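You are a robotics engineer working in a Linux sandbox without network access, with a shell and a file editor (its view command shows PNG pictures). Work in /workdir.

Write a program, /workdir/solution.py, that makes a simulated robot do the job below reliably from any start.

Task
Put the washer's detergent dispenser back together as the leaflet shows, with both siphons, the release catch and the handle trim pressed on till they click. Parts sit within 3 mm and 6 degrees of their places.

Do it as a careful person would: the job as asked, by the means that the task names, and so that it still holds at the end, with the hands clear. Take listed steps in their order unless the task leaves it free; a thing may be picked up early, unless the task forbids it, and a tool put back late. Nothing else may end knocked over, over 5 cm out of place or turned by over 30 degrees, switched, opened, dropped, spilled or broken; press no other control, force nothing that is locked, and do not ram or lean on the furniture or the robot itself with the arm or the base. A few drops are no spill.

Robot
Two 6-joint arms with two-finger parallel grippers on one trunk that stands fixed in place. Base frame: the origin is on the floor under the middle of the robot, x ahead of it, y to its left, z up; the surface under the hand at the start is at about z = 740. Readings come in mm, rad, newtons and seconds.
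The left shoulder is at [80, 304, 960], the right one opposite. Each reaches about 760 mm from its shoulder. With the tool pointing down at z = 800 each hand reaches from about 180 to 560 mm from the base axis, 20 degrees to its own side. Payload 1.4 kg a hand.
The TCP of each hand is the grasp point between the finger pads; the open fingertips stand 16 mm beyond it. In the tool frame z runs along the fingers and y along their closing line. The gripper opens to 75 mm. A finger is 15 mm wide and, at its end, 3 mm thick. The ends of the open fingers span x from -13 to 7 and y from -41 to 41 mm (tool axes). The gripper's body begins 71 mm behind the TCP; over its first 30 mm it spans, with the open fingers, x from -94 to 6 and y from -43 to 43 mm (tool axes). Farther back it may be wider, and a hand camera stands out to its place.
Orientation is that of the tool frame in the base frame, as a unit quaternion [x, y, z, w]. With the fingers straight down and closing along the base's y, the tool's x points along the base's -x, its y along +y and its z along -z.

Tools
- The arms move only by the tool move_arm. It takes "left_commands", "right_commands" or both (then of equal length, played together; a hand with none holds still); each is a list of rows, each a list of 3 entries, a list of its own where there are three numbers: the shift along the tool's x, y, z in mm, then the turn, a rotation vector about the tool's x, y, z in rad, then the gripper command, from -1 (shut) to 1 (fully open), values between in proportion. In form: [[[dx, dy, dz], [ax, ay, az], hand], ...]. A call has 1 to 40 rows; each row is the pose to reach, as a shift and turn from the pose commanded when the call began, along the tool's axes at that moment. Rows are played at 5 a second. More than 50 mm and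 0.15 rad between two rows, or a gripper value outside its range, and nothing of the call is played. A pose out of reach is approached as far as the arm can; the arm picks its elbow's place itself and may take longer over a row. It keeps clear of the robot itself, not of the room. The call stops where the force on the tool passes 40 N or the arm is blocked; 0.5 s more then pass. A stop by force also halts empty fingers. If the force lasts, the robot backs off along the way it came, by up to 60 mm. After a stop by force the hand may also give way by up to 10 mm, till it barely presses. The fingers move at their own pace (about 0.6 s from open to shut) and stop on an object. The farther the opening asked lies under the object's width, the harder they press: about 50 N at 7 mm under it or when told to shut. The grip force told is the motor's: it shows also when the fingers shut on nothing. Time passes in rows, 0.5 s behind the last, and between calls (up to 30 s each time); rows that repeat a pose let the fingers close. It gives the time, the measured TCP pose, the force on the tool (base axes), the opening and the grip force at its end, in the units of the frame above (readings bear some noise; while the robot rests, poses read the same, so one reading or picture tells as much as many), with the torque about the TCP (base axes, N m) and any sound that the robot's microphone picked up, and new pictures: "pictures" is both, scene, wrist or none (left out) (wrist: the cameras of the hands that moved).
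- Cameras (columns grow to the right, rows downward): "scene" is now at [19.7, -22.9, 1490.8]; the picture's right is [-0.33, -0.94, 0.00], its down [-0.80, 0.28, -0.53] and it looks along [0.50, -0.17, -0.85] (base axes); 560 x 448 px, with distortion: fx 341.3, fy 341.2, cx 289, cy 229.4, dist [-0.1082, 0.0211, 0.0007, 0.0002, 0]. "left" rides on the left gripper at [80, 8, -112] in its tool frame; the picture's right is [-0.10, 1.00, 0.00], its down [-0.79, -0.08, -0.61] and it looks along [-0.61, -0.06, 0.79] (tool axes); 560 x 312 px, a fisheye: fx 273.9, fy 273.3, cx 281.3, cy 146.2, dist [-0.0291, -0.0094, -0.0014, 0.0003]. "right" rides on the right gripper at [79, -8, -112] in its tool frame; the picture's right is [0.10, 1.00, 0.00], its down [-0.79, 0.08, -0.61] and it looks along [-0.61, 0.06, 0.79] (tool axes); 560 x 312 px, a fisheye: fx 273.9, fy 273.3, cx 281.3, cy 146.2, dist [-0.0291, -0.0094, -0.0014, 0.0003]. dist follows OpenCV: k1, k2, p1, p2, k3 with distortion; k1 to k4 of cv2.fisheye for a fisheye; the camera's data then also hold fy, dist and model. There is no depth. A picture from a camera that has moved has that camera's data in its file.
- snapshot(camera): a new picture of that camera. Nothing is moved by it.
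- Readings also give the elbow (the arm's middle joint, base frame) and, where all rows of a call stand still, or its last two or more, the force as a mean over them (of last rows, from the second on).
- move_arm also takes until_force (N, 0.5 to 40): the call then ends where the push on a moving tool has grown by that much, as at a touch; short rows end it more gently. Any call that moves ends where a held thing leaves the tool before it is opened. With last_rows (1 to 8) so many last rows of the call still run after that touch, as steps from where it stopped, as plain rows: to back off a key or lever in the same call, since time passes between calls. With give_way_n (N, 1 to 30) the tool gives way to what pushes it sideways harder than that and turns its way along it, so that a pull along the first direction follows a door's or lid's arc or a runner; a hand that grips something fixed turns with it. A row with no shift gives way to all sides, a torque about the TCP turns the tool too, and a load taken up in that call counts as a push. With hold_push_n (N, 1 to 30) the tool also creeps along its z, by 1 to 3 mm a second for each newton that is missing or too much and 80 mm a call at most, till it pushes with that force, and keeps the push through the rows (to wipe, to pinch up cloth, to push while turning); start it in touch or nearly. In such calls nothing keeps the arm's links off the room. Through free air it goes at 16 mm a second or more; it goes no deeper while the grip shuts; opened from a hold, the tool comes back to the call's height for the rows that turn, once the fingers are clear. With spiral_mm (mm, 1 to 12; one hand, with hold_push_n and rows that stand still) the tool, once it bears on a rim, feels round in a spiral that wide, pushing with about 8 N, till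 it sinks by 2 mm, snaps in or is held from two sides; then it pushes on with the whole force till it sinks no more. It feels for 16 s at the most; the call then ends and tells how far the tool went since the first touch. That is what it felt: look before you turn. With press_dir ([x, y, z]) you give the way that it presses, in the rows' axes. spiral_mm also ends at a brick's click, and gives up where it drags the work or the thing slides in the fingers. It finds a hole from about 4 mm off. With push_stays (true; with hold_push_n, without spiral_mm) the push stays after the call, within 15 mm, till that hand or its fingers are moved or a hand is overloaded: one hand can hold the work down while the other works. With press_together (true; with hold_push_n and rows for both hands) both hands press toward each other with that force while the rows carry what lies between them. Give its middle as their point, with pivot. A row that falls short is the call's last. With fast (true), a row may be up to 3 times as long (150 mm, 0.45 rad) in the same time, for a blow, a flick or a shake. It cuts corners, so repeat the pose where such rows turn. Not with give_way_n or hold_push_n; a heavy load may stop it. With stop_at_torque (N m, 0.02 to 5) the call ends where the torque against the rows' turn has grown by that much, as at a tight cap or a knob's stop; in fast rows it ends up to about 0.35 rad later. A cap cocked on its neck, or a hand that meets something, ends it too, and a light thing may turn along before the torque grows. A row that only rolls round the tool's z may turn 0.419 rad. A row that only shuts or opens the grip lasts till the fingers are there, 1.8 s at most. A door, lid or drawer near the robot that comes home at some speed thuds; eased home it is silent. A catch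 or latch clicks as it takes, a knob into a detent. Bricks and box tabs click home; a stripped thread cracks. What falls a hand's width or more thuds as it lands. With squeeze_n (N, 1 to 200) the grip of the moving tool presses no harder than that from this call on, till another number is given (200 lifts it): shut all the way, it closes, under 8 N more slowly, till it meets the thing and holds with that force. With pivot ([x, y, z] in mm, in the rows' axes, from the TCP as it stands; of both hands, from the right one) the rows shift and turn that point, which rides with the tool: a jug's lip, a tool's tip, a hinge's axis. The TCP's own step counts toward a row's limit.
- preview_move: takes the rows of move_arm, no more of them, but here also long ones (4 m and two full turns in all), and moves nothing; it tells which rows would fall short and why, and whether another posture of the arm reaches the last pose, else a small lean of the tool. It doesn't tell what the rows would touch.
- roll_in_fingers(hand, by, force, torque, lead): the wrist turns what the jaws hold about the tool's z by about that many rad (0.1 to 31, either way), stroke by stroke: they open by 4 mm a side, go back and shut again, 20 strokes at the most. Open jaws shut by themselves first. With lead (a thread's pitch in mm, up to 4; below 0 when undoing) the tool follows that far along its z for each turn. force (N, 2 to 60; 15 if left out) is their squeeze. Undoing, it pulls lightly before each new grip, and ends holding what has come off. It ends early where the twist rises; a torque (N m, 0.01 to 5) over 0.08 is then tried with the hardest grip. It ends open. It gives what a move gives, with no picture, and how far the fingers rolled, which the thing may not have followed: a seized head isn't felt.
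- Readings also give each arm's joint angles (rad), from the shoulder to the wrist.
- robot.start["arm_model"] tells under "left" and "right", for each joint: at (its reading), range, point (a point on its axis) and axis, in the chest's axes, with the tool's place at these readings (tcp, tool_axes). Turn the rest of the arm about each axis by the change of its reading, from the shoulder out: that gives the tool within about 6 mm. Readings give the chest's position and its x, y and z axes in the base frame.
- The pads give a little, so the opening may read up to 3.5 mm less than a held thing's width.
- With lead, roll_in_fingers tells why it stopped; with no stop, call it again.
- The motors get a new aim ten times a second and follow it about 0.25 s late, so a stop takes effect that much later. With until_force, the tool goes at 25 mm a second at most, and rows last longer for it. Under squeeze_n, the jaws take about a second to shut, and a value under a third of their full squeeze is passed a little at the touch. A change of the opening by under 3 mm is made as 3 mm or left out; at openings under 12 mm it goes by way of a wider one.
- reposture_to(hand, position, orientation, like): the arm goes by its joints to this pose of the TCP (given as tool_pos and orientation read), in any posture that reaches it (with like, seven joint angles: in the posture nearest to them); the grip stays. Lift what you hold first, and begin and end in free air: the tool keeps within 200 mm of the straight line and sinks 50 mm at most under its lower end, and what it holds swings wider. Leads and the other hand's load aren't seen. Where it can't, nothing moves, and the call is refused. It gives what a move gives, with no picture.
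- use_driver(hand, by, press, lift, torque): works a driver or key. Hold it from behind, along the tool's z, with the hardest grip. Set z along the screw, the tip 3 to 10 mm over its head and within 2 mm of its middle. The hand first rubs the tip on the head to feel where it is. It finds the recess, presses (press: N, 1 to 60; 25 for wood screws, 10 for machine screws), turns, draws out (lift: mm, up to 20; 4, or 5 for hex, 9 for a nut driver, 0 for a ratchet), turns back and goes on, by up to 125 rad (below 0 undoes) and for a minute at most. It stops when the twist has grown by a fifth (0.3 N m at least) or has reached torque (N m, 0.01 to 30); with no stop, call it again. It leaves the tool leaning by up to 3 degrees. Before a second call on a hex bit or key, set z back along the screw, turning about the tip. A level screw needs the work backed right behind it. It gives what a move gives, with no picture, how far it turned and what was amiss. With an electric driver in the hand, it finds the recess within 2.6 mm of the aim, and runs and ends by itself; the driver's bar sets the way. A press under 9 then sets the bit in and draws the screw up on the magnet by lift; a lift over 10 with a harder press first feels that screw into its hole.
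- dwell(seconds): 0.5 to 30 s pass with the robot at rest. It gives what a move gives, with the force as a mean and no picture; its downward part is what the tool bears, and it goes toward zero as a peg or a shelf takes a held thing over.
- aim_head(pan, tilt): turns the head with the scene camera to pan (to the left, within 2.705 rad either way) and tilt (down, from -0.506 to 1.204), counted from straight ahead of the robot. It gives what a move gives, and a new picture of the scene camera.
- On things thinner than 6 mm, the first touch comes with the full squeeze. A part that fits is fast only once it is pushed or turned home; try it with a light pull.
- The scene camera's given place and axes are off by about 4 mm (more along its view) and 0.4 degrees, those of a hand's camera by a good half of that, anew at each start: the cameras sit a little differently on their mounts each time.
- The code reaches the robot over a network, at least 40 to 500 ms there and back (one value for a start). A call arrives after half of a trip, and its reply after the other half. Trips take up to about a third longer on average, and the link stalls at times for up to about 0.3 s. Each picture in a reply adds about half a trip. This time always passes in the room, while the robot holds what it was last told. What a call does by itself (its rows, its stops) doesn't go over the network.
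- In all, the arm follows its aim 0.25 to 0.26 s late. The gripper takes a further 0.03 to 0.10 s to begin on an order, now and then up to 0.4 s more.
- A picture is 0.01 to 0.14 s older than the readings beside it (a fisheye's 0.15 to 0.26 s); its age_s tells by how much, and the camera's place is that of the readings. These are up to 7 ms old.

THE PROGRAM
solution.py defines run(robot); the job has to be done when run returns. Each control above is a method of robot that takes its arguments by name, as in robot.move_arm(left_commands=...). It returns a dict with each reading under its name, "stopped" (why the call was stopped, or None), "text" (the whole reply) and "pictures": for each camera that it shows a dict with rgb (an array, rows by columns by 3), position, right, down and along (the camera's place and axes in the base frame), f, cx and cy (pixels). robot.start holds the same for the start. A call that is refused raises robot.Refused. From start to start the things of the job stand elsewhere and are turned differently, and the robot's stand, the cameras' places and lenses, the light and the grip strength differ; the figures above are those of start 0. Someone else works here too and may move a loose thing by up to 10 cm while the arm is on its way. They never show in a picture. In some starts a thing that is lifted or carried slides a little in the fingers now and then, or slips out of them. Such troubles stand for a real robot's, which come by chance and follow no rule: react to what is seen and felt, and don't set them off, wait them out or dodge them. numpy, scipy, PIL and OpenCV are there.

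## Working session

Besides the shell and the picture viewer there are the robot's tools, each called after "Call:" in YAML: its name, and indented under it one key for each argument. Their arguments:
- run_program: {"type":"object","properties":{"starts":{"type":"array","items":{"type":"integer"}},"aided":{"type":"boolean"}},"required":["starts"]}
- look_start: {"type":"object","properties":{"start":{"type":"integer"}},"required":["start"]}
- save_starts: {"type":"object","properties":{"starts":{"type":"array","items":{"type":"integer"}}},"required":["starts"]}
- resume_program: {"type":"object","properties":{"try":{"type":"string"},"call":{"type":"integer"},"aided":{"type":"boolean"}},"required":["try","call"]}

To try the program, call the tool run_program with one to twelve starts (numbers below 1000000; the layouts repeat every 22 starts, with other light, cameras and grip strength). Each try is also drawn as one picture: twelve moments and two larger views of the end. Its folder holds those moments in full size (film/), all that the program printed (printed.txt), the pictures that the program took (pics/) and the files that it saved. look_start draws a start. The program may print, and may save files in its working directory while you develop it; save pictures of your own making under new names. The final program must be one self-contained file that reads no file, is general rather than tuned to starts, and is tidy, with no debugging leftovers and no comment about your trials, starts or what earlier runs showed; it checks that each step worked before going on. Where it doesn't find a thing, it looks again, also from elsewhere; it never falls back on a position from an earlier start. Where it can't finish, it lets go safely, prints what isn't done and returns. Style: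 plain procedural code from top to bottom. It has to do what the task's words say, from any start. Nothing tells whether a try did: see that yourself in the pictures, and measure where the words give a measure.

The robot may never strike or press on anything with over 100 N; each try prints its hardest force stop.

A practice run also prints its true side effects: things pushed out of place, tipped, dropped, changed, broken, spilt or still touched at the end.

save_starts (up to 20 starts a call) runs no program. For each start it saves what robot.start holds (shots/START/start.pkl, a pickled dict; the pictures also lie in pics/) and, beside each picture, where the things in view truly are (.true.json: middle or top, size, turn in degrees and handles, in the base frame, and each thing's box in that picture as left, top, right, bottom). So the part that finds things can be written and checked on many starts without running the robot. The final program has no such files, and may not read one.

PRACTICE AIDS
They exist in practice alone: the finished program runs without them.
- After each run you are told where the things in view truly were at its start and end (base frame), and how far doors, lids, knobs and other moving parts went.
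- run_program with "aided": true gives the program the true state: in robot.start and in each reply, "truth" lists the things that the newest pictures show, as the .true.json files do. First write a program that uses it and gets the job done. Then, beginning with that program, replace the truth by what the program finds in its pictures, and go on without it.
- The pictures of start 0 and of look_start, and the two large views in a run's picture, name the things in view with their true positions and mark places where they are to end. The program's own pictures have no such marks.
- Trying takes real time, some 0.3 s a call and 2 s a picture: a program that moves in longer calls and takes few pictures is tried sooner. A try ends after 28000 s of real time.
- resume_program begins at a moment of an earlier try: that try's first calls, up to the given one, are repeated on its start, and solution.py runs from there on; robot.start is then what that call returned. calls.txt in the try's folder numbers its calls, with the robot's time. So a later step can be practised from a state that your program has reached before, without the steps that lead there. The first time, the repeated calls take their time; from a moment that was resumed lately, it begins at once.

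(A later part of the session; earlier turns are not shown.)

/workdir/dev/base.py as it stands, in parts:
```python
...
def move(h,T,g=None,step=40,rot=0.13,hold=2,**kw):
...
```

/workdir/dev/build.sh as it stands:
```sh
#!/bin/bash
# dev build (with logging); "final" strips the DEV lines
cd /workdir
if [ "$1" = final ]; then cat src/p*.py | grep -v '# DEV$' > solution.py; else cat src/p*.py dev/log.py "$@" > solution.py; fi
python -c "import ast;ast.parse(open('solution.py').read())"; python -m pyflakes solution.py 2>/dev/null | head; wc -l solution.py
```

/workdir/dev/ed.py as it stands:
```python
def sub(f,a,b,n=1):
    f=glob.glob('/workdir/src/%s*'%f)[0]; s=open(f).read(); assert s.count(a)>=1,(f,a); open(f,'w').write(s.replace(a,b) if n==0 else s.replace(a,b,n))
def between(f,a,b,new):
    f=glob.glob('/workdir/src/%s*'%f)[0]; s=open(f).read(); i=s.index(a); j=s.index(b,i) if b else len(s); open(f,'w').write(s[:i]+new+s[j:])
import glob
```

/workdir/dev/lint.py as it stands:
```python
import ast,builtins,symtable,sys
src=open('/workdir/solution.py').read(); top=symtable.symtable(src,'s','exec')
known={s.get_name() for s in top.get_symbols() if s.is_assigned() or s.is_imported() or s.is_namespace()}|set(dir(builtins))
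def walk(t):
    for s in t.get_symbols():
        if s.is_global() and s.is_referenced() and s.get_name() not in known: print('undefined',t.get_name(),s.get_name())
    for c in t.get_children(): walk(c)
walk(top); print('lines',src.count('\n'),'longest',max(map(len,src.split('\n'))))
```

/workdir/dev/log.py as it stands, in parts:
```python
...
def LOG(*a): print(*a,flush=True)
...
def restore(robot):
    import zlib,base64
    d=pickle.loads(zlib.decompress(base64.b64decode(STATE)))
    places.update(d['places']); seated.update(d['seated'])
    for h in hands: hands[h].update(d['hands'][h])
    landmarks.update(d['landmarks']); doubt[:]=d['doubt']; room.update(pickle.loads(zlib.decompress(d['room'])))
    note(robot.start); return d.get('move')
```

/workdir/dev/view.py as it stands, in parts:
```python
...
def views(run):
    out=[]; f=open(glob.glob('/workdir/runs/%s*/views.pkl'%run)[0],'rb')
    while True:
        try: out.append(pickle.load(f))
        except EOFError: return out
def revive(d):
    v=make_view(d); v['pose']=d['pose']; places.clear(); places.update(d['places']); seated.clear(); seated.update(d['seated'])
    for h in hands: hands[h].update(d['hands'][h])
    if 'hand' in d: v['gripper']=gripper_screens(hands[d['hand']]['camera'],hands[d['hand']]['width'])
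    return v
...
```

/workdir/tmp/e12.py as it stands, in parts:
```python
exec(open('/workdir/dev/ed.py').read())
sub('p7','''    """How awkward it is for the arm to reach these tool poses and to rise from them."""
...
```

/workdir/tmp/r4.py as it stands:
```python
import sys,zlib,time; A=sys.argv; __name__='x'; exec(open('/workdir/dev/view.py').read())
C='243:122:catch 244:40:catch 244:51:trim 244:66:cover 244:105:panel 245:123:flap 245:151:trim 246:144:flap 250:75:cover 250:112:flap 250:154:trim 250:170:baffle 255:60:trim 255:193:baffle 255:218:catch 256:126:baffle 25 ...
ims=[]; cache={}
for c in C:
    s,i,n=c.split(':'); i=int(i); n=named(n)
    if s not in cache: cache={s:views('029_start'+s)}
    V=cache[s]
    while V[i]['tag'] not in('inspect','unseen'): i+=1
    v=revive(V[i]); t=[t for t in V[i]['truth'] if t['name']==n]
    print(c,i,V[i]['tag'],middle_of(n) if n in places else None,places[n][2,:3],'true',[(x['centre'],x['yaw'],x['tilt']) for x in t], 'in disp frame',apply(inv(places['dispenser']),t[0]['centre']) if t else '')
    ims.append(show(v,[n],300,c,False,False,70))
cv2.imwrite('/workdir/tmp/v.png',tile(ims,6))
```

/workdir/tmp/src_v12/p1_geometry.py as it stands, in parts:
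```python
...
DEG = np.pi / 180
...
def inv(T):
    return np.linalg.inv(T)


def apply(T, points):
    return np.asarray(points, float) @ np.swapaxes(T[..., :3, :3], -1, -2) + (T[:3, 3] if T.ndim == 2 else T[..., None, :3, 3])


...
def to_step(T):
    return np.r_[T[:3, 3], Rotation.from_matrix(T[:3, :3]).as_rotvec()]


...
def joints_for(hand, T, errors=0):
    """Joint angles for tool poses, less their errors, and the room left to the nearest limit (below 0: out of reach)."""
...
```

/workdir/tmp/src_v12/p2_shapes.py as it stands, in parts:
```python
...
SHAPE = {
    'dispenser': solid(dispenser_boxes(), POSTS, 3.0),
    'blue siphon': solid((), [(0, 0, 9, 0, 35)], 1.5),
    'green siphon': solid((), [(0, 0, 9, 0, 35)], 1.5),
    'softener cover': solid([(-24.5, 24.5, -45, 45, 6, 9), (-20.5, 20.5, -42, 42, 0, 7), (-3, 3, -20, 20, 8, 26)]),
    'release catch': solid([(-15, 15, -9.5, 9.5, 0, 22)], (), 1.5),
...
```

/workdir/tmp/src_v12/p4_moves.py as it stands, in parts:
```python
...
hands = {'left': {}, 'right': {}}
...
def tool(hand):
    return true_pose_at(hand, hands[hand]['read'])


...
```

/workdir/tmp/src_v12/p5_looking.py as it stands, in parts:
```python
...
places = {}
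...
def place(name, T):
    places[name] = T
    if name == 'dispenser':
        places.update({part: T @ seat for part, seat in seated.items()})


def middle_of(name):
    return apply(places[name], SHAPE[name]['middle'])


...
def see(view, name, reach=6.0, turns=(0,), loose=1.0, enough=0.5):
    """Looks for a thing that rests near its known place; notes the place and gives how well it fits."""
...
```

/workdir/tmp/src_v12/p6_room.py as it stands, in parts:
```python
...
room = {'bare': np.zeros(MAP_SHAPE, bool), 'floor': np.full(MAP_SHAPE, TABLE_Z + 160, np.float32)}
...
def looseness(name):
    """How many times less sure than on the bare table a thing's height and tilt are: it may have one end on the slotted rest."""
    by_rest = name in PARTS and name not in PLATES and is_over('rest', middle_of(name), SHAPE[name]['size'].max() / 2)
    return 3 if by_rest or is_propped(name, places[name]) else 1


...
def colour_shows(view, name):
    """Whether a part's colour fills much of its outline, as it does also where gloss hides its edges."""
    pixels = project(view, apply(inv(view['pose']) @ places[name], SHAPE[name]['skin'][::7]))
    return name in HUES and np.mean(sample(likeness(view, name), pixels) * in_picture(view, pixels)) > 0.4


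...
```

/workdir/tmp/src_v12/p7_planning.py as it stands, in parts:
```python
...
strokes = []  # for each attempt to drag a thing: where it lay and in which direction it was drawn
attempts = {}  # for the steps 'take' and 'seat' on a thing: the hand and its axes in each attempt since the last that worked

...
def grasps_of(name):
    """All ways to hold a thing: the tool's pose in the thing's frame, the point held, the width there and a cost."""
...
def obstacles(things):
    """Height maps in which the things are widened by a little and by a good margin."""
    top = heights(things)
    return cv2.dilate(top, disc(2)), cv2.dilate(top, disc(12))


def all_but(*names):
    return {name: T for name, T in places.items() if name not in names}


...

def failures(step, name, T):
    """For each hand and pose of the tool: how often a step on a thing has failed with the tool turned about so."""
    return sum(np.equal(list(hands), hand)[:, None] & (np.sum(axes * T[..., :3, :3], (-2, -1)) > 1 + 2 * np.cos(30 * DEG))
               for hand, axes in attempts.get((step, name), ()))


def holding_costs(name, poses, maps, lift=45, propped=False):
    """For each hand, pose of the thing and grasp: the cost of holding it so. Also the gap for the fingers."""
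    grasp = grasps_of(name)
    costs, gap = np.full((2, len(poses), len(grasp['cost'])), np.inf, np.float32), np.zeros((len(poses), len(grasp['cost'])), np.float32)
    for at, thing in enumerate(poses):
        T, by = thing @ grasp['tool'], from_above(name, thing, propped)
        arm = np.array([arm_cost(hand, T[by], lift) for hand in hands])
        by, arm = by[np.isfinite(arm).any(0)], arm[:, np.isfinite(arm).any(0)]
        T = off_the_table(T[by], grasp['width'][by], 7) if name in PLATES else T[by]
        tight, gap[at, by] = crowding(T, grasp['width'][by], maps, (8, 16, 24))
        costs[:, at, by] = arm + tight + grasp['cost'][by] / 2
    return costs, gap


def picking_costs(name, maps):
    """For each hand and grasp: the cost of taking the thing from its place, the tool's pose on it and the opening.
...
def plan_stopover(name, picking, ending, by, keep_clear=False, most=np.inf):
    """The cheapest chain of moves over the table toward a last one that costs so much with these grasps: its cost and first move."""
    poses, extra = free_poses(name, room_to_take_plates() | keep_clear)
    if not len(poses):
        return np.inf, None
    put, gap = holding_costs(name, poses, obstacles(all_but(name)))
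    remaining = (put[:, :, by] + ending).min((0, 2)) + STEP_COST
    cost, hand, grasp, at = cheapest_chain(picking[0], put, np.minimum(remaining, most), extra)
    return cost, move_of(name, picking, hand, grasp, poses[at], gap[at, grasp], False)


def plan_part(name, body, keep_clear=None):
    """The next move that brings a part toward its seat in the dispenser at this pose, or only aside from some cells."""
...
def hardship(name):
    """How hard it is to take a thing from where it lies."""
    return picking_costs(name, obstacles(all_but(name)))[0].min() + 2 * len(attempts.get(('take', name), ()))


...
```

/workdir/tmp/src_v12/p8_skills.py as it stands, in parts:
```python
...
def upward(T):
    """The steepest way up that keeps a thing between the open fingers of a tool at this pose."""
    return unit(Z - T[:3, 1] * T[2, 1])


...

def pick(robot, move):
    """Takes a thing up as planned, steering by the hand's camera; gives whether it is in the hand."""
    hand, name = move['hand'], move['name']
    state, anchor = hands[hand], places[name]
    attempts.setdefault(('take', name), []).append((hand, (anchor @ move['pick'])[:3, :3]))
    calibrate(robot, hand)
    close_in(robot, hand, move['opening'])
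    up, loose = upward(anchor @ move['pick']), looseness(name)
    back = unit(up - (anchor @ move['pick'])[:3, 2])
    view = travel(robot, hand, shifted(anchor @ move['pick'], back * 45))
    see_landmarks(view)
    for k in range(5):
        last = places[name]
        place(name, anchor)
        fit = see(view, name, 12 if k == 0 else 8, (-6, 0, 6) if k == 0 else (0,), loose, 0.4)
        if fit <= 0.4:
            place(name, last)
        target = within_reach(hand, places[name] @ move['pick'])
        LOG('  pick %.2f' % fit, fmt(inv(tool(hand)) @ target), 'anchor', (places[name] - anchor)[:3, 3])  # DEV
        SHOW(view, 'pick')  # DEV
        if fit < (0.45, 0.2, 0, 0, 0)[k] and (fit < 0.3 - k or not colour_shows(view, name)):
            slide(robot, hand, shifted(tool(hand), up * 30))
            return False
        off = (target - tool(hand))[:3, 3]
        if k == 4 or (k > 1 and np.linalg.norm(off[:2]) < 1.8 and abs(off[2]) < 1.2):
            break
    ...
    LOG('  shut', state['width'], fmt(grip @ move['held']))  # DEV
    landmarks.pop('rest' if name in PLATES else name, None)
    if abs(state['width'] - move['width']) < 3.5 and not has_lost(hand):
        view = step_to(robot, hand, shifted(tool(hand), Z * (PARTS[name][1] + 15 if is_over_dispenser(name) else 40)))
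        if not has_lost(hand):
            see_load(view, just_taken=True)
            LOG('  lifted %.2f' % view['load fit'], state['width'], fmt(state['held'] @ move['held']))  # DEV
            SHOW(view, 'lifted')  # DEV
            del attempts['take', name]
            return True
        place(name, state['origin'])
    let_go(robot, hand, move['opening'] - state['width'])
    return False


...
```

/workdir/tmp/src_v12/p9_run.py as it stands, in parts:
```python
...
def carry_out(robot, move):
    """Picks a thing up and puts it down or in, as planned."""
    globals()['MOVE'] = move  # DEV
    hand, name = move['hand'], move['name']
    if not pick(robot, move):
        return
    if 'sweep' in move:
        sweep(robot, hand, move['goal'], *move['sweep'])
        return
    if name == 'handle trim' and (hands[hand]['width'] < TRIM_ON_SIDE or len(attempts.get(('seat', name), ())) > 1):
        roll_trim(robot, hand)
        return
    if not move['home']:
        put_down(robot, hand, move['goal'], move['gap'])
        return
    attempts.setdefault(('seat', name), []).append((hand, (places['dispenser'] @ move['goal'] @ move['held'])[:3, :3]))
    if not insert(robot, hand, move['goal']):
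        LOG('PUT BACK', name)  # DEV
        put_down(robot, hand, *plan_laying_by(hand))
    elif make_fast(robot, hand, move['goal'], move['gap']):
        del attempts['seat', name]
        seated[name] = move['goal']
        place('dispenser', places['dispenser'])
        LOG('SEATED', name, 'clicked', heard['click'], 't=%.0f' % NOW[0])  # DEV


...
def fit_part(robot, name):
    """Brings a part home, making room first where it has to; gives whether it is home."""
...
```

View /workdir/tmp/v.png

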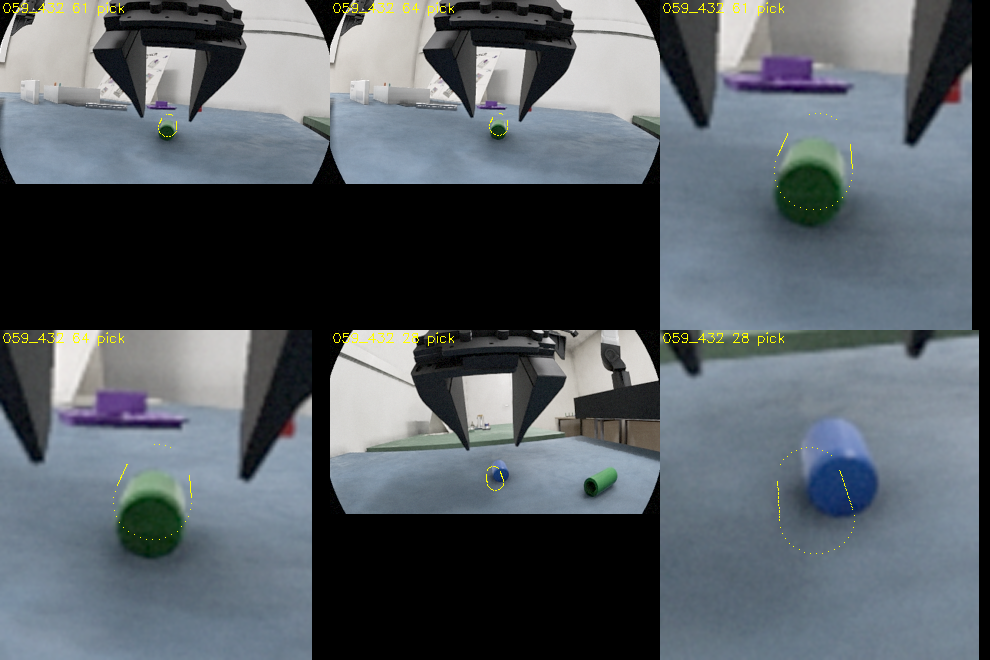

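```bash
cd /workdir && cat > tmp/u8.py <<'EOF'
import sys,zlib,time; A=sys.argv; __name__='x'; exec(open('/workdir/dev/view.py').read())
V=views(A[1])
for k in map(int,A[2].split(',')):
    d=V[k]; name=d['move']['name']; j=k
    while V[j]['tag']=='pick': j-=1
    anchor=V[j]['places'][name]
    v=revive(d); h=d['hand']; print(k,h,'q',joints_for(h,hands[h]['read'])[0].round(2),'drift',(hands[h]['drift'][:6]/DEG).round(1),hands[h]['drift'][6:].round(0),'looks',hands[h]['looks'])
    for start,label in ((anchor,'anchor'),(V[k-1]['places'][name],'last')):
        for reach,loose in ((8,1),(12,1),(12,2.5),(20,2.5),(20,4)):
            places[name]=start; fit=see(v,name,reach,(0,),loose,0.0)
            print('  ',label,reach,loose,'%.2f'%fit,(middle_of(name)-apply(anchor,SHAPE[name]['middle'])).round(1),(to_step(places[name]@inv(anchor))[3:]/DEG).round(1),colour_shows(v,name))
EOF
python tmp/u8.py 059_start432 60,61,64,28; sed -n 1,251p src/p3*.py | grep -n -A28 -E "^def (search|likeness)"
```

```text
60 right q [ 0.22  0.15  2.74 -0.46  1.33 -0.19] drift [ 0.3 -1.8 -1.3 -5.   1.3  0.2] [-33.  -0. -12.] looks 5
   anchor 8 1 0.74 [-3.2 -2.9 -4.3] [ 0.1 -0.1  0.1] True
   anchor 12 1 0.74 [-3.2 -2.9 -4.3] [ 0.1 -0.1  0.1] True
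   anchor 12 2.5 0.72 [-1.6 -1.9 -5.3] [-0.1  0.1  0.1] True
   anchor 20 2.5 0.72 [-1.6 -1.9 -5.3] [-0.   0.1  0.1] True
   anchor 20 4 0.71 [ 3.5  1.6 -8.8] [-0.1  0.2 -0.4] True
   last 8 1 0.74 [-3.2 -2.9 -4.3] [ 0.1 -0.1  0.1] True
   last 12 1 0.74 [-3.2 -2.9 -4.3] [ 0.1 -0.1  0.1] True
   last 12 2.5 0.72 [-1.6 -1.9 -5.3] [-0.1  0.1  0.1] True
   last 20 2.5 0.72 [-1.6 -1.9 -5.3] [-0.   0.1  0.1] True
   last 20 4 0.71 [ 3.5  1.6 -8.8] [-0.1  0.2 -0.4] True
61 right q [ 0.22  0.36  2.76 -0.7   1.33 -0.19] drift [ 0.3 -1.8 -1.3 -5.   1.3  0.2] [-33.  -0. -12.] looks 5
   anchor 8 1 0.03 [ 1.3 -2.   0.2] [-0.   0.   2.8] False
   anchor 12 1 0.01 [ 1.1 -1.8  0.1] [-0.   0.   2.5] False
   anchor 12 2.5 0.44 [ -1.4  -0.6 -10.5] [-0.1  0.3 -1. ] True
   anchor 20 2.5 0.42 [ -1.   -0.4 -10.5] [-0.1  0.1 -0.4] True
   anchor 20 4 0.82 [  7.1   4.6 -13.2] [ 0.6 -1.1  2.2] True
   last 8 1 0.40 [-5.6 -5.2 -7.7] [ -0.1  -0.1 178.4] False
   last 12 1 0.41 [-5.6 -5.2 -7.7] [ -0.1  -0.1 178.4] False
   last 12 2.5 0.40 [ -2.8  -1.3 -10.5] [  0.6   0.4 179.3] False
   last 20 2.5 0.42 [ -3.   -1.3 -10.5] [  0.6   0.3 178.5] False
   last 20 4 0.81 [  5.9   3.9 -13.2] [   1.5    0.8 -177.9] True
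64 right q [ 0.22  0.37  2.77 -0.71  1.34 -0.18] drift [ 0.3 -1.8 -1.3 -5.   1.3  0.2] [-33.  -0. -12.] looks 5
   anchor 8 1 0.02 [ 0.7 -1.1  0. ] [-0.   0.   1.4] False
   anchor 12 1 0.29 [-3.   5.5 -0.5] [-0.   0.   0.5] False
   anchor 12 2.5 0.66 [ -0.5   3.  -12. ] [ 0.  -0.   3.7] False
   anchor 20 2.5 0.63 [ -0.5   3.  -12. ] [-0.   0.   3.6] False
   anchor 20 4 0.73 [  4.5   5.8 -13.9] [-0.8  1.4  3.7] True
   last 8 1 0.69 [-7.1 -1.8 -9. ] [ 0.2 -0.4 -1.9] False
   last 12 1 0.68 [-7.1 -1.8 -9.1] [ 0.2 -0.4 -2. ] False
   last 12 2.5 0.57 [ -1.5   2.3 -11.8] [ 0.2 -0.2  3.4] False
   last 20 2.5 0.55 [ -1.6   2.3 -11.6] [ 0.2 -0.3  3.5] False
   last 20 4 0.79 [  4.1   5.4 -13.6] [-0.5  1.   3.6] True
28 left q [ 0.76  0.91  1.41  0.13  1.04 -0.56] drift [-0.2  0.1  0.3  0.  -2.8 -1.3] [3. 8. 3.] looks 8
   anchor 8 1 0.29 [-7.7  0.8 -1. ] [ 0.  0. -5.] True
   anchor 12 1 0.32 [-7.7  1.  -1. ] [ 0.1 -0.  -5.3] False
   anchor 12 2.5 0.29 [-8.7  2.2 -0.5] [-0.  -0.  -3.2] False
   anchor 20 2.5 0.32 [-8.3  3.2 -0.4] [-0.  -0.  -3.7] False
   anchor 20 4 0.33 [-8.1  5.7  0.3] [-0.1 -0.  -3.6] False
   last 8 1 0.29 [-7.7  0.8 -1. ] [ 0.  0. -5.] True
   last 12 1 0.32 [-7.7  1.  -1. ] [ 0.1 -0.  -5.3] False
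   last 12 2.5 0.29 [-8.7  2.2 -0.5] [-0.  -0.  -3.2] False
   last 20 2.5 0.32 [-8.3  3.2 -0.4] [-0.  -0.  -3.7] False
   last 20 4 0.33 [-8.1  5.7  0.3] [-0.1 -0.  -3.6] False
63:def likeness(view, name):
64-    """A map that is about 1 higher on the named thing than around it."""
65-    if name not in view['maps']:
66-        log = view['log']
67-        a, b = log[..., 0] - log[..., 1], log[..., 2] - log[..., 1]
68-        strength = np.hypot(a, b)
69-        if name in HUES:
70-            low, high = HUES[name]
71-            off = np.abs((np.degrees(np.arctan2(b, a)) - (low + high) / 2 + 180) % 360 - 180) - (high - low) / 2
72-            value = np.clip((strength - (0.33 if name == 'blue siphon' else 0.2)) / 0.35, 0, 1) * np.clip(1 - off / 8, 0, 1)
73-        elif name == 'fingers':
74-            value = -log.mean(2) / 0.3
75-        elif name == 'front panel':
76-            value = (0.45 * log[..., 1] + 2.2 * np.clip(a - b, -0.5, 0.05) - 2 * np.clip(strength - 0.35, 0, 0.4)) / 0.5
77-        else:
78-            value = (log[..., 1] + 1.2 * np.clip(a - b, -0.5, 0.05) - 2 * np.clip(strength - 0.35, 0, 0.4)) / 0.5
79-        view['maps'][name] = value.astype(np.float32)
80-    return view['maps'][name]
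81-
82-
83-def ray_hits(boxes, starts, ways, reach, grow=-0.05):
84-    ways = np.where(np.abs(ways) < 1e-9, 1e-9, ways)[:, None]
85-    t1, t2 = (boxes[:, 0::2] - grow - starts[:, None]) / ways, (boxes[:, 1::2] + grow - starts[:, None]) / ways
86-    enter, leave = np.minimum(t1, t2).max(-1), np.maximum(t1, t2).min(-1)
87-    return ((enter < leave) & (leave > 0) & (enter < reach)).any(1)
88-
89-
90-def screened(view, thing, points):
91-    """Which points of a thing (both in the camera's frame) lie behind the fingers, other things or what rides on it."""
--
165:def search(view, name, guesses, stiffness, reach, step=2.0):
166-    """Slides each guess (camera frame) by up to reach pixels, on the way that a stiffness matrix makes easiest.
167-
168-    Gives rows of score, slid pose and guess, best first.
169-    """
170-    line = np.arange(-np.ceil(reach / step), np.ceil(reach / step) + 1) * step
171-    shifts = np.stack(np.meshgrid(line, line), -1).reshape(-1, 2)
172-    found = []
173-    for T in guesses:
174-        _, pixel, normal, border, share = outline(view, name, T)
175-        pixel, normal = (pixel, normal) if either_way(view, name) else (pixel[border], normal[border])
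176-        if len(pixel) < 8:
177-            continue
178-        some = np.linspace(0, len(pixel) - 1, min(len(pixel), 140)).astype(int)
179-        scores = contrast(view, name, pixel[some], normal[some], shifts, step * 0.5)
180-        scores -= 0.04 * np.sum((shifts / (reach + step)) ** 2, 1)
181-        centre = apply(T, SHAPE[name]['middle'])
182-        ray = rays(view, project(view, centre) + shifts[scores.argmax()])
183-        slide = ray * (ray @ stiffness @ centre) / (ray @ stiffness @ ray) - centre
184-        found.append((scores.max() * min(1, 0.4 + 1.5 * share), shifted(T, slide), T))
185-    return sorted(found, key=lambda item: -item[0])
186-
187-
188-def edge_offsets(view, name, pixel, normal, border, reach):
189-    """For each edge point the distance along its normal to the edge in the picture, and a weight."""
190-    steps = np.arange(-reach - 1, reach + 1.01, 0.5)
191-    line = pixel[:, None] + steps[:, None] * normal[:, None]
192-    aside = (normal[:, ::-1] * (-0.8, 0.8))[:, None]
193-    colour = sum(sample(view['colour'], line + k * aside) for k in (-1, 0, 1)) / 3
```

```bash
cd /workdir && nproc && cat > tmp/u9.py <<'EOF'
import sys,zlib,time; A=sys.argv; __name__='x'; exec(open('/workdir/dev/view.py').read())
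# how often would a wider fit take over in pick()?
for run in A[1:]:
    run=run.split('/')[-1]; V=views(run); n=0
    for k,d in enumerate(V):
        if d['tag']!='pick': continue
        name=d['move']['name']; j=k
        while V[j]['tag']=='pick': j-=1
        step=k-j-1
        if name not in V[j]['places']: continue
        anchor=V[j]['places'][name] if step==0 or True else None
        e=k
        while e+1<len(V) and V[e+1]['tag']=='pick': e+=1
        ok=e+1<len(V) and V[e+1]['tag']=='lifted'
        v=revive(d); used=places[name]; places[name]=anchor
        fit=see(v,name,12 if step==0 else 8,(-6,0,6) if step==0 else (0,),looseness(name),0.4); n+=1
        if fit<0.62:
            places[name]=anchor; wide=see(v,name,20,(0,),4,0.0)
            if wide>max(fit+0.2,0.62):
                lean=np.degrees(np.arccos(-tool(d['hand'])[2,2]))
                print(run[:3],run[-3:],k,'step',step,name[:9].ljust(9),'lean %2.0f'%lean,'%.2f -> %.2f'%(fit,wide),'vs anchor',(middle_of(name)-apply(anchor,SHAPE[name]['middle'])).round(0),'vs used',(middle_of(name)-apply(used,SHAPE[name]['middle'])).round(0),'' if ok else 'FAILED',flush=True)
EOF
ls -d runs/059_* runs/058_* runs/052_* | grep -v 432 | xargs -P 4 -n 3 python tmp/u9.py > tmp/u9.txt 2>&1; sort tmp/u9.txt | cut -c1-150
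```

```text
2
052 374 18 step 3 blue siph lean 50 0.60 -> 0.83 vs anchor [ 0. -1. -0.] vs used [ 0. -1. -0.] 
052 377 31 step 4 blue siph lean 50 0.61 -> 0.83 vs anchor [-1.  4.  3.] vs used [0. 1. 0.] 
052 379 153 step 4 handle tr lean 10 0.62 -> 0.97 vs anchor [ 3. -4.  4.] vs used [ 3. -4.  4.] 
052 379 40 step 2 blue siph lean 50 0.14 -> 0.65 vs anchor [ 5.  3. -4.] vs used [ 6.  2. -1.] 
052 379 41 step 3 blue siph lean 50 0.61 -> 0.89 vs anchor [ 4.  2. -6.] vs used [ 4.  3. -2.] 
052 391 178 step 0 front pan lean  8 0.42 -> 0.71 vs anchor [10. 14.  3.] vs used [ 0. 10.  3.] FAILED
052 395 61 step 0 softener  lean 20 0.55 -> 0.80 vs anchor [ 3. -1.  3.] vs used [ 0. -0.  1.] 
058 396 16 step 1 blue siph lean 50 0.47 -> 0.70 vs anchor [ 4. -6. -3.] vs used [ 5. -4. -2.] 
058 397 36 step 0 blue siph lean 50 0.52 -> 0.75 vs anchor [ 5.  6. -4.] vs used [ 6.  5. -4.] 
058 405 66 step 0 green sip lean 48 0.19 -> 0.78 vs anchor [15. -5.  7.] vs used [15. -5.  7.] FAILED
058 406 13 step 1 blue siph lean 50 0.37 -> 0.66 vs anchor [ 3. 12. -1.] vs used [-3.  9. -2.] 
058 410 124 step 4 release c lean 54 0.03 -> 0.84 vs anchor [16.  0. -6.] vs used [12.  0. -8.] FAILED
058 410 129 step 3 release c lean 51 0.19 -> 0.92 vs anchor [  8.  -3. -14.] vs used [  4.  -1. -13.] 
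058 410 28 step 0 blue siph lean 50 0.44 -> 0.68 vs anchor [ -8. -11.   4.] vs used [ -1. -11.   3.] FAILED
058 410 60 step 1 green sip lean 50 0.52 -> 0.83 vs anchor [ 6.  7. -6.] vs used [ 5.  8. -3.] 
058 413 117 step 1 front pan lean 50 0.31 -> 0.77 vs anchor [ 7. -0.  3.] vs used [ 3. -2. -2.] 
058 414 27 step 1 blue siph lean 50 0.61 -> 0.91 vs anchor [-3. -4. -4.] vs used [-2. -5. -2.] 
058 414 28 step 2 blue siph lean 50 0.49 -> 0.77 vs anchor [-3. -3. -3.] vs used [-2. -4. -2.] 
058 414 55 step 2 green sip lean 50 0.25 -> 0.83 vs anchor [ 1.  3. -4.] vs used [ 2.  4. -1.] 
059 435 131 step 1 front pan lean 50 0.16 -> 0.87 vs anchor [14. -1.  6.] vs used [ 8.  0. -1.] 
```

```bash
cd /workdir && cat > tmp/e13.py <<'EOF'
exec(open('/workdir/dev/ed.py').read())
sub('p8','''def pick(robot, move):''','''def see_ahead(view, name, expected, first):
    """Measures a thing that the hand is going for; gives how well it fits. In an odd posture the hand may be far off its reading."""
    last = places[name]
    place(name, expected)
    fit = see(view, name, 12 if first else 8, (-6, 0, 6) if first else (0,), looseness(name), 0.4)
    found = places[name] if fit > 0.4 else last
    if fit < 0.62:
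        place(name, expected)
        wider = see(view, name, 20, (0,), 4, 0)
        if wider > max(fit + 0.2, 0.62):
            LOG('  WIDE %.2f' % fit)  # DEV
            return wider
    place(name, found)
    return fit


def pick(robot, move):''')
sub('p8','''        last = places[name]
        place(name, anchor)
        fit = see(view, name, 12 if k == 0 else 8, (-6, 0, 6) if k == 0 else (0,), loose, 0.4)
        if fit <= 0.4:
            place(name, last)
''','''        fit = see_ahead(view, name, anchor, k == 0)
''')
sub('p8','''    up, loose = upward(anchor @ move['pick']), looseness(name)
''','''    up = upward(anchor @ move['pick'])
''')
sub('p8','''append((hand, (anchor @ move['pick'])[:3, :3]))''','''append((hand, anchor @ move['pick']))''')
sub('p8','''            del attempts['take', name]
''','''            attempts['take', name].pop()
''')
sub('p9','''append((hand, (places['dispenser'] @ move['goal'] @ move['held'])[:3, :3]))''','''append((hand, places['dispenser'] @ move['goal'] @ move['held']))''')
sub('p7','''attempts = {}  # for the steps 'take' and 'seat' on a thing: the hand and its axes in each attempt since the last that worked''',
'''attempts = {}  # for the steps 'take' and 'seat' on a thing: the hand and its pose in each attempt that hasn't worked''')
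between('p7','def failures(step, name, T):','def holding_costs','''def failures(step, name, T):
    """For each hand and pose of the tool: how often a step on a thing has failed with the tool about there and turned about so."""
    count = np.zeros((2,) + T.shape[:-2], np.float32)
    for hand, tried in attempts.get((step, name), ()):
        alike = np.sum(tried[:3, :3] * T[..., :3, :3], (-2, -1)) > 1 + 2 * np.cos(30 * DEG)
        count[list(hands).index(hand)] += alike & (np.linalg.norm(T[..., :3, 3] - tried[:3, 3], axis=-1) < 150)
    return count


''')
sub('p7','''    put, gap = holding_costs(name, poses, obstacles(all_but(name)))
    remaining =''','''    put, gap = holding_costs(name, poses, obstacles(all_but(name)))
    put += failures('take', name, poses[:, None] @ grasps_of(name)['tool'])
    remaining =''')
sub('p7','''    return picking_costs(name, obstacles(all_but(name)))[0].min() + 2 * len(attempts.get(('take', name), ()))''',
'''    missed = sum(np.linalg.norm(tried[:3, 3] - middle_of(name)) < 60 for _, tried in attempts.get(('take', name), ()))
    return picking_costs(name, obstacles(all_but(name)))[0].min() + 2 * missed''')
EOF
python tmp/e13.py && dev/build.sh && python dev/lint.py; grep -n "attempts" src/*.py dev/log.py dev/resume.py | cut -c1-190; cat dev/r4.py; cat dev/resume.py
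```

```text
2369 solution.py
undefined calibrate VIEW
undefined put_down VIEW
undefined square_up VIEW
undefined restore STATE
lines 2369 longest 259
src/p7_planning.py:23:attempts = {}  # for the steps 'take' and 'seat' on a thing: the hand and its pose in each attempt that hasn't worked
src/p7_planning.py:124:    for hand, tried in attempts.get((step, name), ()):
src/p7_planning.py:320:    missed = sum(np.linalg.norm(tried[:3, 3] - middle_of(name)) < 60 for _, tried in attempts.get(('take', name), ()))
src/p8_skills.py:293:    attempts.setdefault(('take', name), []).append((hand, anchor @ move['pick']))
src/p8_skills.py:331:            attempts['take', name].pop()
src/p8_skills.py:364:    attempts.pop(('take', name), None)
src/p8_skills.py:420:        attempts.pop(('take', name), None)
src/p8_skills.py:435:    attempts.pop(('seat', 'handle trim'), None)
src/p9_run.py:18:    if name == 'handle trim' and (hands[hand]['width'] < TRIM_ON_SIDE or len(attempts.get(('seat', name), ())) > 1):
src/p9_run.py:24:    attempts.setdefault(('seat', name), []).append((hand, places['dispenser'] @ move['goal'] @ move['held']))
src/p9_run.py:29:        del attempts['seat', name]

def run(robot):
    restore(robot)
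    LOG('RESULT',fit_part(robot,'release catch'))
    LOG('t=%.0f' % NOW[0],'\n'+'.'*2500)
"""resume.py RUN VIEW script.py : builds solution.py with the state of that view; prints the call to resume from"""
import os,zlib,base64,sys
A=sys.argv; __name__='x'; exec(open('/workdir/dev/view.py').read())
d=views(A[1])[int(A[2])]; st={k:d[k] for k in('places','seated','hands','landmarks','doubt','room','move') if k in d}
open('/workdir/tmp/state.py','w').write('STATE=%r\n'%base64.b64encode(zlib.compress(pickle.dumps(st))))
os.system('/workdir/dev/build.sh tmp/state.py '+A[3])
run=glob.glob('/workdir/runs/%s*'%A[1])[0]
if 'time' in d: print(run,min(((abs(float(l.split()[1])-d['time']),l.strip()) for l in open(run+'/calls.txt') if l[0].isdigit())))
```

```bash
cd /workdir && cat > dev/r8.py <<'EOF'

def run(robot):
    restore(robot)
    LOG('RESULT',fit_part(robot,'green siphon'))
    LOG('t=%.0f' % NOW[0],'\n'+'.'*2500)
EOF
python dev/resume.py 059_start432 59 dev/r8.py
```

```text
2375 solution.py
/workdir/runs/059_start432 (0.0, '123 453.3 s move_arm')
```

Call:
resume_program:
  try: "059_start432"
  call: 123

```text
start 432: the program crashed; ended at 455 s after 1 calls; force stops 0; side effects: none; picture: runs/060_start432/film.png
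truly, at the start (base frame, mm): detergent dispenser middle [542.0, 242.0, 768.0], turned -88.0 degrees; gel flap middle [528.0, 570.0, 779.0], turned -124.0 degrees; bleach baffle middle [472.0, 487.0, 779.0], turned -124.0 degrees; softener cover middle [654.0, 10.0, 753.0], turned 53.0 degrees; front panel middle [307.0, 285.0, 776.0], turned -81.0 degrees; blue siphon middle [549.0, -13.0, 749.0], turned -159.0 degrees; green siphon middle [337.0, -99.0, 749.0], turned 13.0 degrees; release catch middle [711.0, -89.0, 751.0], turned 67.0 degrees; handle trim middle [477.0, 64.0, 747.0], turned 134.0 degrees; drying mat middle [532.0, 242.0, 741.0], turned -88.0 degrees; slotted rest middle [533.0, 506.0, 750.0], turned -124.0 degrees
truly, at the end (base frame, mm): detergent dispenser middle [461.0, 277.0, 768.0], turned 0.0 degrees; gel flap middle [528.0, 570.0, 779.0], turned -124.0 degrees; bleach baffle middle [472.0, 487.0, 779.0], turned -124.0 degrees; softener cover middle [654.0, 10.0, 753.0], turned 53.0 degrees; front panel middle [307.0, 285.0, 776.0], turned -81.0 degrees; blue siphon middle [472.0, 329.0, 768.0], turned 25.0 degrees; green siphon middle [382.0, -178.0, 749.0], turned 29.0 degrees; release catch middle [711.0, -89.0, 751.0], turned 67.0 degrees; handle trim middle [477.0, 64.0, 747.0], turned 134.0 degrees; slotted rest middle [533.0, 506.0, 750.0], turned -124.0 degrees
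inspect green siphon right 0.84 [ 382.5 -180.4  748.7] [ 1.  0. -0.]
#0 mouth green siphon 0.0 0.14
Traceback (most recent call last):
  File "solution.py", line 2374, in run
    LOG('RESULT',fit_part(robot,'green siphon'))
                 ~~~~~~~~^^^^^^^^^^^^^^^^^^^^^^
  File "solution.py", line 2273, in fit_part
    move = plan_part(name, places['dispenser'])
  File "solution.py", line 1379, in plan_part
    direct = picking[0][:, by] + seating[:, 0]
             ~~~~~~~~~~^^^^^^^
IndexError: index 396 is out of bounds for axis 1 with size 2
```

```bash
cd /workdir && cat > tmp/e14.py <<'EOF'
exec(open('/workdir/dev/ed.py').read())
between('p7','def failures(step, name, T):','def holding_costs','''def failures(step, name, T):
    """For each hand and pose of the tool: how often a step on a thing has failed with the tool about there and turned about so."""
    count = np.zeros((2, T.shape[-3]), np.float32)
    for hand, tried in attempts.get((step, name), ()):
        alike = np.sum(tried[:3, :3] * T[..., :3, :3], (-2, -1)) > 1 + 2 * np.cos(30 * DEG)
        count += np.equal(list(hands), hand)[:, None] & alike & (np.linalg.norm(T[..., :3, 3] - tried[:3, 3], axis=-1) < 150)
    return count


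''')
sub('p7','''failures('take', name, poses[:, None] @ grasps_of(name)['tool'])''','''failures('take', name, (poses[:, None] @ grasps_of(name)['tool']).reshape(-1, 4, 4)).reshape(put.shape)''')
EOF
python tmp/e14.py && dev/build.sh && cat > tmp/u10.py <<'EOF'
import sys,zlib,time; A=sys.argv; __name__='x'; exec(open('/workdir/dev/view.py').read())
V=views('059_start432'); v=revive(V[65]); room.update(pickle.loads(zlib.decompress(V[65]['room']))); name='green siphon'
print(places[name][:3,2]); places[name]=V[66]['places'][name]
for k in range(5):
    t=time.time(); m=plan_part(name,places['dispenser']); print('hardship %.1f'%hardship(name),'%.1f s'%(time.time()-t))
    attempts.setdefault(('take',name),[]).append((m['hand'],places[name]@m['pick']))
EOF
python tmp/u10.py
```

```text
2369 solution.py
[ 0.88  0.47 -0.01]
plan green siphon 4.8 right w18+24 lean 49->-39 skew 0 roll -8->98 m 0.25 0.35 to [340.  90.] up [0. 0. 1.] yaw 30 gap 24
hardship 0.0 4.6 s
plan green siphon 5.8 right w18+24 lean 49->-39 skew 0 roll -8->98 m 0.25 0.35 to [340.  90.] up [0. 0. 1.] yaw 30 gap 24
hardship 2.0 4.4 s
plan green siphon 6.1 right w18+24 lean 0->0 skew 0 roll -7->-41 m 0.93 0.89 to [ 349. -210.] up [1. 0. 0.] yaw 149 gap 24
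hardship 4.0 4.4 s
plan green siphon 6.8 right w18+24 lean 49->-39 skew 0 roll -8->98 m 0.25 0.35 to [340.  90.] up [0. 0. 1.] yaw 30 gap 24
hardship 7.0 4.4 s
plan green siphon 7.1 right w18+24 lean 0->0 skew 0 roll -7->-41 m 0.93 0.89 to [ 349. -210.] up [1. 0. 0.] yaw 149 gap 24
hardship 9.0 4.5 s
```

```bash
cd /workdir && python dev/resume.py 059_start432 59 dev/r8.py
```

```text
2375 solution.py
/workdir/runs/059_start432 (0.0, '123 453.3 s move_arm')
```

Call:
resume_program:
  try: "059_start432"
  call: 123

```text
start 432: the program ran to its end; ended at 568 s after 50 calls; force stops 0; side effects: none; picture: runs/061_start432/film.png
truly, at the start (base frame, mm): detergent dispenser middle [542.0, 242.0, 768.0], turned -88.0 degrees; gel flap middle [528.0, 570.0, 779.0], turned -124.0 degrees; bleach baffle middle [472.0, 487.0, 779.0], turned -124.0 degrees; softener cover middle [654.0, 10.0, 753.0], turned 53.0 degrees; front panel middle [307.0, 285.0, 776.0], turned -81.0 degrees; blue siphon middle [549.0, -13.0, 749.0], turned -159.0 degrees; green siphon middle [337.0, -99.0, 749.0], turned 13.0 degrees; release catch middle [711.0, -89.0, 751.0], turned 67.0 degrees; handle trim middle [477.0, 64.0, 747.0], turned 134.0 degrees; drying mat middle [532.0, 242.0, 741.0], turned -88.0 degrees; slotted rest middle [533.0, 506.0, 750.0], turned -124.0 degrees
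truly, at the end (base frame, mm): detergent dispenser middle [461.0, 277.0, 768.0], turned 0.0 degrees; gel flap middle [528.0, 570.0, 779.0], turned -124.0 degrees; bleach baffle middle [472.0, 487.0, 779.0], turned -124.0 degrees; softener cover middle [654.0, 10.0, 753.0], turned 53.0 degrees; front panel middle [307.0, 285.0, 776.0], turned -81.0 degrees; blue siphon middle [472.0, 329.0, 768.0], turned 25.0 degrees; green siphon middle [516.0, 333.0, 768.0], turned -14.0 degrees; release catch middle [711.0, -89.0, 751.0], turned 67.0 degrees; handle trim middle [477.0, 64.0, 747.0], turned 134.0 degrees; drying mat middle [532.0, 242.0, 741.0], turned -88.0 degrees; slotted rest middle [533.0, 506.0, 750.0], turned -124.0 degrees; leaflet middle [838.0, 337.0, 873.0], turned -89.0 degrees
........................................................................................................................................................................................................................................................................................................................................................................................................................................................................................................................................................................................................................................................................................................................................................................................................................................................................................................................................................................................................................................................................................................................................................................................................................................................................................................................................................................................................................................................................................................................................................................................................................................................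...........................................................................................................................................................................................................................................................................................................................................................................................................................................................................................................................................................................................................................................................................................................................................................................................................................................................................................................................................
```

```bash
cd /workdir && cut -c1-190 runs/061_start432/printed.txt | head -50
grep -n -B6 -A12 -E "STOP|LOST" runs/059_start435/printed.txt | cut -c1-250 | head -60
```

```text
inspect green siphon right 0.86 [ 381.8 -180.8  748.6] [ 1. -0. -0.]
#0 mouth green siphon 35.0 0.14
plan green siphon 4.8 right w18+24 lean 49->-39 skew 0 roll -9->98 m 0.25 0.35 to [340.  90.] up [0. 0. 1.] yaw 30 gap 24
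  pick 0.75 [29.7 -1.9 43.7][0.4 0.1 0.2] anchor [-3.7 -2.7 -4.6]
#1   WIDE 0.00
  pick 0.77 [ 2.2 -1.5 32.2][ 2.9 -0.6  2.2] anchor [  8.1   1.5 -14.1]
#2   pick 0.00 [-3.9 -2.2  2.7][ 0.3 -0.1 -0.3] anchor [  8.1   1.5 -14.1]
#3   pick 0.00 [ 0.2 -0.2 -0.3][-0.1  0.   0. ] anchor [  8.1   1.5 -14.1]
#4   shut 17.4 [ 1.1  0.  -1.3][0. 0. 0.]
  lifted 0.92 17.4 [ 1.  -0.  -1.7][ 0. -0. -0.]
#5   over spot 1.00 17.4 [-0.1 -0.  -0.3][ 0. -0. -0.]
#6   down [-1.5 -1.9  1.2][-0.5  0.1  0.1]
#7 inspect green siphon left 0.81 [333.7  88.1 757.1] [-0. -0.  1.]
#8 mouth green siphon 35.0 0.06
plan green siphon 1.6 left w18+24 lean 9->10 skew 0 roll -8->-4 m 1.07 0.76 to SEAT up [-0. -0.  1.] yaw -90 gap 9
  pick 0.83 [ 0.3  0.2 47.4][-0.8 -0.4 -5.8] anchor [ 2.7 -0.6  0.5]
#9   pick 0.81 [ 4.1  2.2 21.2][0.6 0.5 5.3] anchor [2.9 0.2 0.5]
#10   pick 0.75 [-0.1 -1.8 -0.2][0.1 0.1 0.7] anchor [3.1 0.4 0.5]
#11   shut 16.8 [ 0.2 -0.  -0.7][-0.   0.3 -0. ]
    slid? 0.88 0.90 [np.int64(52), np.int64(52)] [-0.1 -0.1 -0.2][ 0.2  0.1 -0. ]
  lifted 0.88 16.8 [ 0.1 -0.1 -0.9][ 0.1  0.3 -0. ]
#12   ins 0.99 0.88 [-4.4 -2.8 59.6] [ 0.3  0.5 -0.5] hand 16.8 [-0.1 -0.  -0.3][-0. -0.  0.]
#13   ins 0.98 0.88 [-1.6  1.  31.5] [ 0.1 -0.7 -0.1] hand 16.8 [-0.1  0.1 -0.2][-0.1 -0.   0. ]
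#14   ins 0.98 0.78 [ 1.9  0.8 33.1] [0.1 0.1 0.5] hand 16.8 [-0.1  0.1 -0.4][-0.1 -0.   0. ]
#15   ins 0.99 0.85 [ 0.4  1.4 32.4] [-0.2  0.   0.2] hand 16.8 [-0.1  0.1 -0.2][-0.1 -0.   0. ]
#16   tap [0. 0.] [ 0.9  0.7 16.8] level 25.5
  ins 0.96 0.33 [0.9 0.7 0.1] [ 0.   0.3 -0. ] hand 16.8 [-0.1  0.1 -0.2][-0.1 -0.   0. ]
#17 #18   press 5 [0.  0.5 4.4] [ 0.6 -0.9 -0.4] False
  press 8 [0.5 0.1 7. ] [-1.8  1.5 -0.8] False
  press 10 [ 0.8 -0.4  9.4] [-1.7 -2.6 -1.7] False
  press 12 [ 0.8  0.2 11.5] [-0.5  0.3 -2.1] False
  press 15 [ 3.4  0.8 14.5] [-3.1 -0.5 -2.6] False
   >> heard: snap [-2.6 -0.2 16.1] t=563
  press 18 [-2.6 -0.2 16.1] [-1.3 -1.7 -3.5] True
  home? green siphon 0.66 [-0.2 -0.4 -0. ][-0.1  0.   0. ]
#19 SEATED green siphon clicked True t=568
RESULT True
t=568 
..............................................................................................................................................................................................
55-#31   pick 0.90 [-1.6 -1.4 20.2][ 0.1 -0.1  1.4] anchor [ 0.2  1.6 -0.3]
56-#32   pick 0.82 [-1.6 -1.2 -0.7][-0.4 -0.2 -1.4] anchor [-0.   0.8 -0.3]
57-#33   pick 0.76 [-0.3 -1.5 -0. ][-0.1  0.2  0.6] anchor [-0.2  0.1 -0.2]
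58-#34   shut 16.9 [-0.1  0.  -0.7][ 0.   0.2 -0. ]
59-  lifted 0.94 16.9 [-0.2  0.1 -0.9][-0.   0.1 -0.1]
60-#35    >> stopped in row 16 (right hand): the held thing left the tool; the commanded pose is now the measured one [-1.5  1.3  0.4] t=330
61:LOST blue siphon 0.0
62-#36 inspect blue siphon right 0.99 [ 534.6 -410.3  748.6] [ 1. -0.  0.]
63-#37 mouth blue siphon 0.0 1.61
64-plan blue siphon 5.4 right w18+23 lean 49->-39 skew 14 roll -100->78 m 0.30 0.69 to [ 475. -450.] up [0. 0. 1.] yaw -30 gap 24
65-  pick 0.91 [24.4  2.1 44.9][ 0.5 -0.   0.2] anchor [-1.6  0.5 -0.6]
66-#38   pick 0.74 [ 4.9  0.4 16. ][-0.4 -0.1 -0.1] anchor [-2.2  1.1 -0.3]
67-#39   pick 0.68 [4.  1.9 1.4][-0.4 -0.3  0.9] anchor [-1.9  1.5  1. ]
68-#40   pick 0.78 [ 0.7 -2.1 -1.5][ 0.   0.5 -1. ] anchor [-2.   1.6  0.4]
69-#41   pick 0.67 [ 0.6 -1.1 -1.8][ 0.6  0.2 -0.1] anchor [-2.2  1.5  0.8]
70-#42   shut 16.6 [1.8 0.  0. ][0.  0.2 0. ]
71-  lifted 1.00 16.6 [ 1.8  0.  -0.1][-0.   0.2  0. ]
72-#43   over spot 1.00 16.6 [-0.1  0.1 -0.2][-0. -0.  0.]
73-#44   down [ 0.2 -0.5  1.2][ 0.2 -0.2  0.1]
```

```bash
cd /workdir && cat > tmp/end059.txt <<'EOF'
418 520 -280 768 -160 | 577 -307 779 -160 | 472 -310 779 20 | 526 -330 800 -161 | 486 -188 781 -160 | 487 -351 768 106 | 589 -341 794 18 | 484 -181 818 -161
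419 398 158 765 -161 | 455 130 776 -161 | 350 129 776 -161 | 404 109 797 -161 | 366 250 778 -161 | 364 87 765 -172 | 467 96 791 18 | 363 257 815 -162
422 370 -40 767 -19 | 343 17 778 161 | 426 -47 779 -19 | 396 3 799 160 | 337 -132 779 -19 | 440 -5 767 -175 | 354 51 793 -17 | 334 -139 815 161
426 370 0 767 -159 | 426 -26 779 -159 | 322 -31 778 -159 | 376 -49 799 21 | 335 91 779 -159 | 338 -72 766 173 | 440 -60 794 -160 | 332 98 816 -159
427 400 -77 765 20 | 343 -50 776 20 | 448 -47 776 20 | 393 -28 797 -160 | 434 -168 779 20 | 432 -5 765 146 | 330 -16 791 22 | 436 -175 815 -159
429 369 -43 765 -161 | 426 -72 776 19 | 321 -73 776 -161 | 375 -93 797 -161 | 338 50 778 -161 | 335 -114 765 180 | 437 -105 791 21 | 336 56 815 -161
430 462 238 768 -180 | 507 193 779 -180 | 407 226 779 180 | 451 189 800 0 | 462 335 781 -180 | 407 182 768 -180 | 506 157 794 -180 | 462 343 818 180
434 371 -1 767 -160 | 427 -29 779 19 | 322 -31 777 -161 | 375 -51 799 -160 | 338 91 779 -160 | 337 -72 766 82 | 439 -63 794 20 | 335 98 816 19
435 398 -159 767 -159 | 455 -185 779 -159 | 349 -189 777 -159 | 403 -208 798 -159 | 363 -68 780 -159 | 366 -231 765 14 | 467 -219 793 22 | 360 -61 816 20
436 429 -81 767 -140 | 491 -87 780 -140 | 394 -126 779 -140 | 451 -124 800 -140 | 366 -6 778 -140 | 423 -159 768 -14 | 514 -114 795 -140 | 360 0 814 -140
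439 384 301 767 -144 | 445 290 779 -144 | 346 259 778 -144 | 403 256 799 -144 | 326 380 779 -144 | 372 223 766 165 | 467 261 794 34 | 321 386 815 35
EOF
python dev/chk.py tmp/end059.txt
```

```text
418 worst 1.6 mm trim 2 deg catch tilt 0.0 [0.6 0.5 0.5 1.2 0.6 0.5 1.6]
419 worst 1.4 mm trim 1 deg catch tilt 0.0 [0.7 0.8 0.9 0.5 0.4 0.4 1.4]
422 worst 1.5 mm trim 2 deg catch tilt 0.6 [0.4 1.  0.8 0.9 1.2 1.  1.5]
426 worst 1.4 mm flap 1 deg catch tilt 0.8 [1.4 1.2 0.9 0.6 0.7 0.3 1. ]
427 worst 0.9 mm cover 2 deg catch tilt 0.2 [0.7 0.8 0.9 0.8 0.5 0.4 0.8]
429 worst 1.2 mm panel 2 deg catch tilt 0.0 [1.  1.1 0.6 1.2 0.3 0.7 1. ]
430 worst 1.3 mm trim 0 deg flap tilt 0.0 [0.9 0.5 0.1 0.2 0.2 0.5 1.3]
434 worst 1.4 mm cover 1 deg flap tilt 1.1 [0.8 0.9 1.4 0.8 0.7 0.5 1.2]
435 worst 1.8 mm cover 1 deg catch tilt 1.2 [0.9 1.7 1.8 0.7 0.7 1.2 1.6]
436 worst 1.5 mm flap 0 deg flap tilt 1.4 [1.5 1.4 1.2 0.8 0.5 0.8 1.5]
439 worst 1.6 mm trim 2 deg catch tilt 0.9 [1.3 1.1 1.2 0.9 0.9 0.5 1.6]
```

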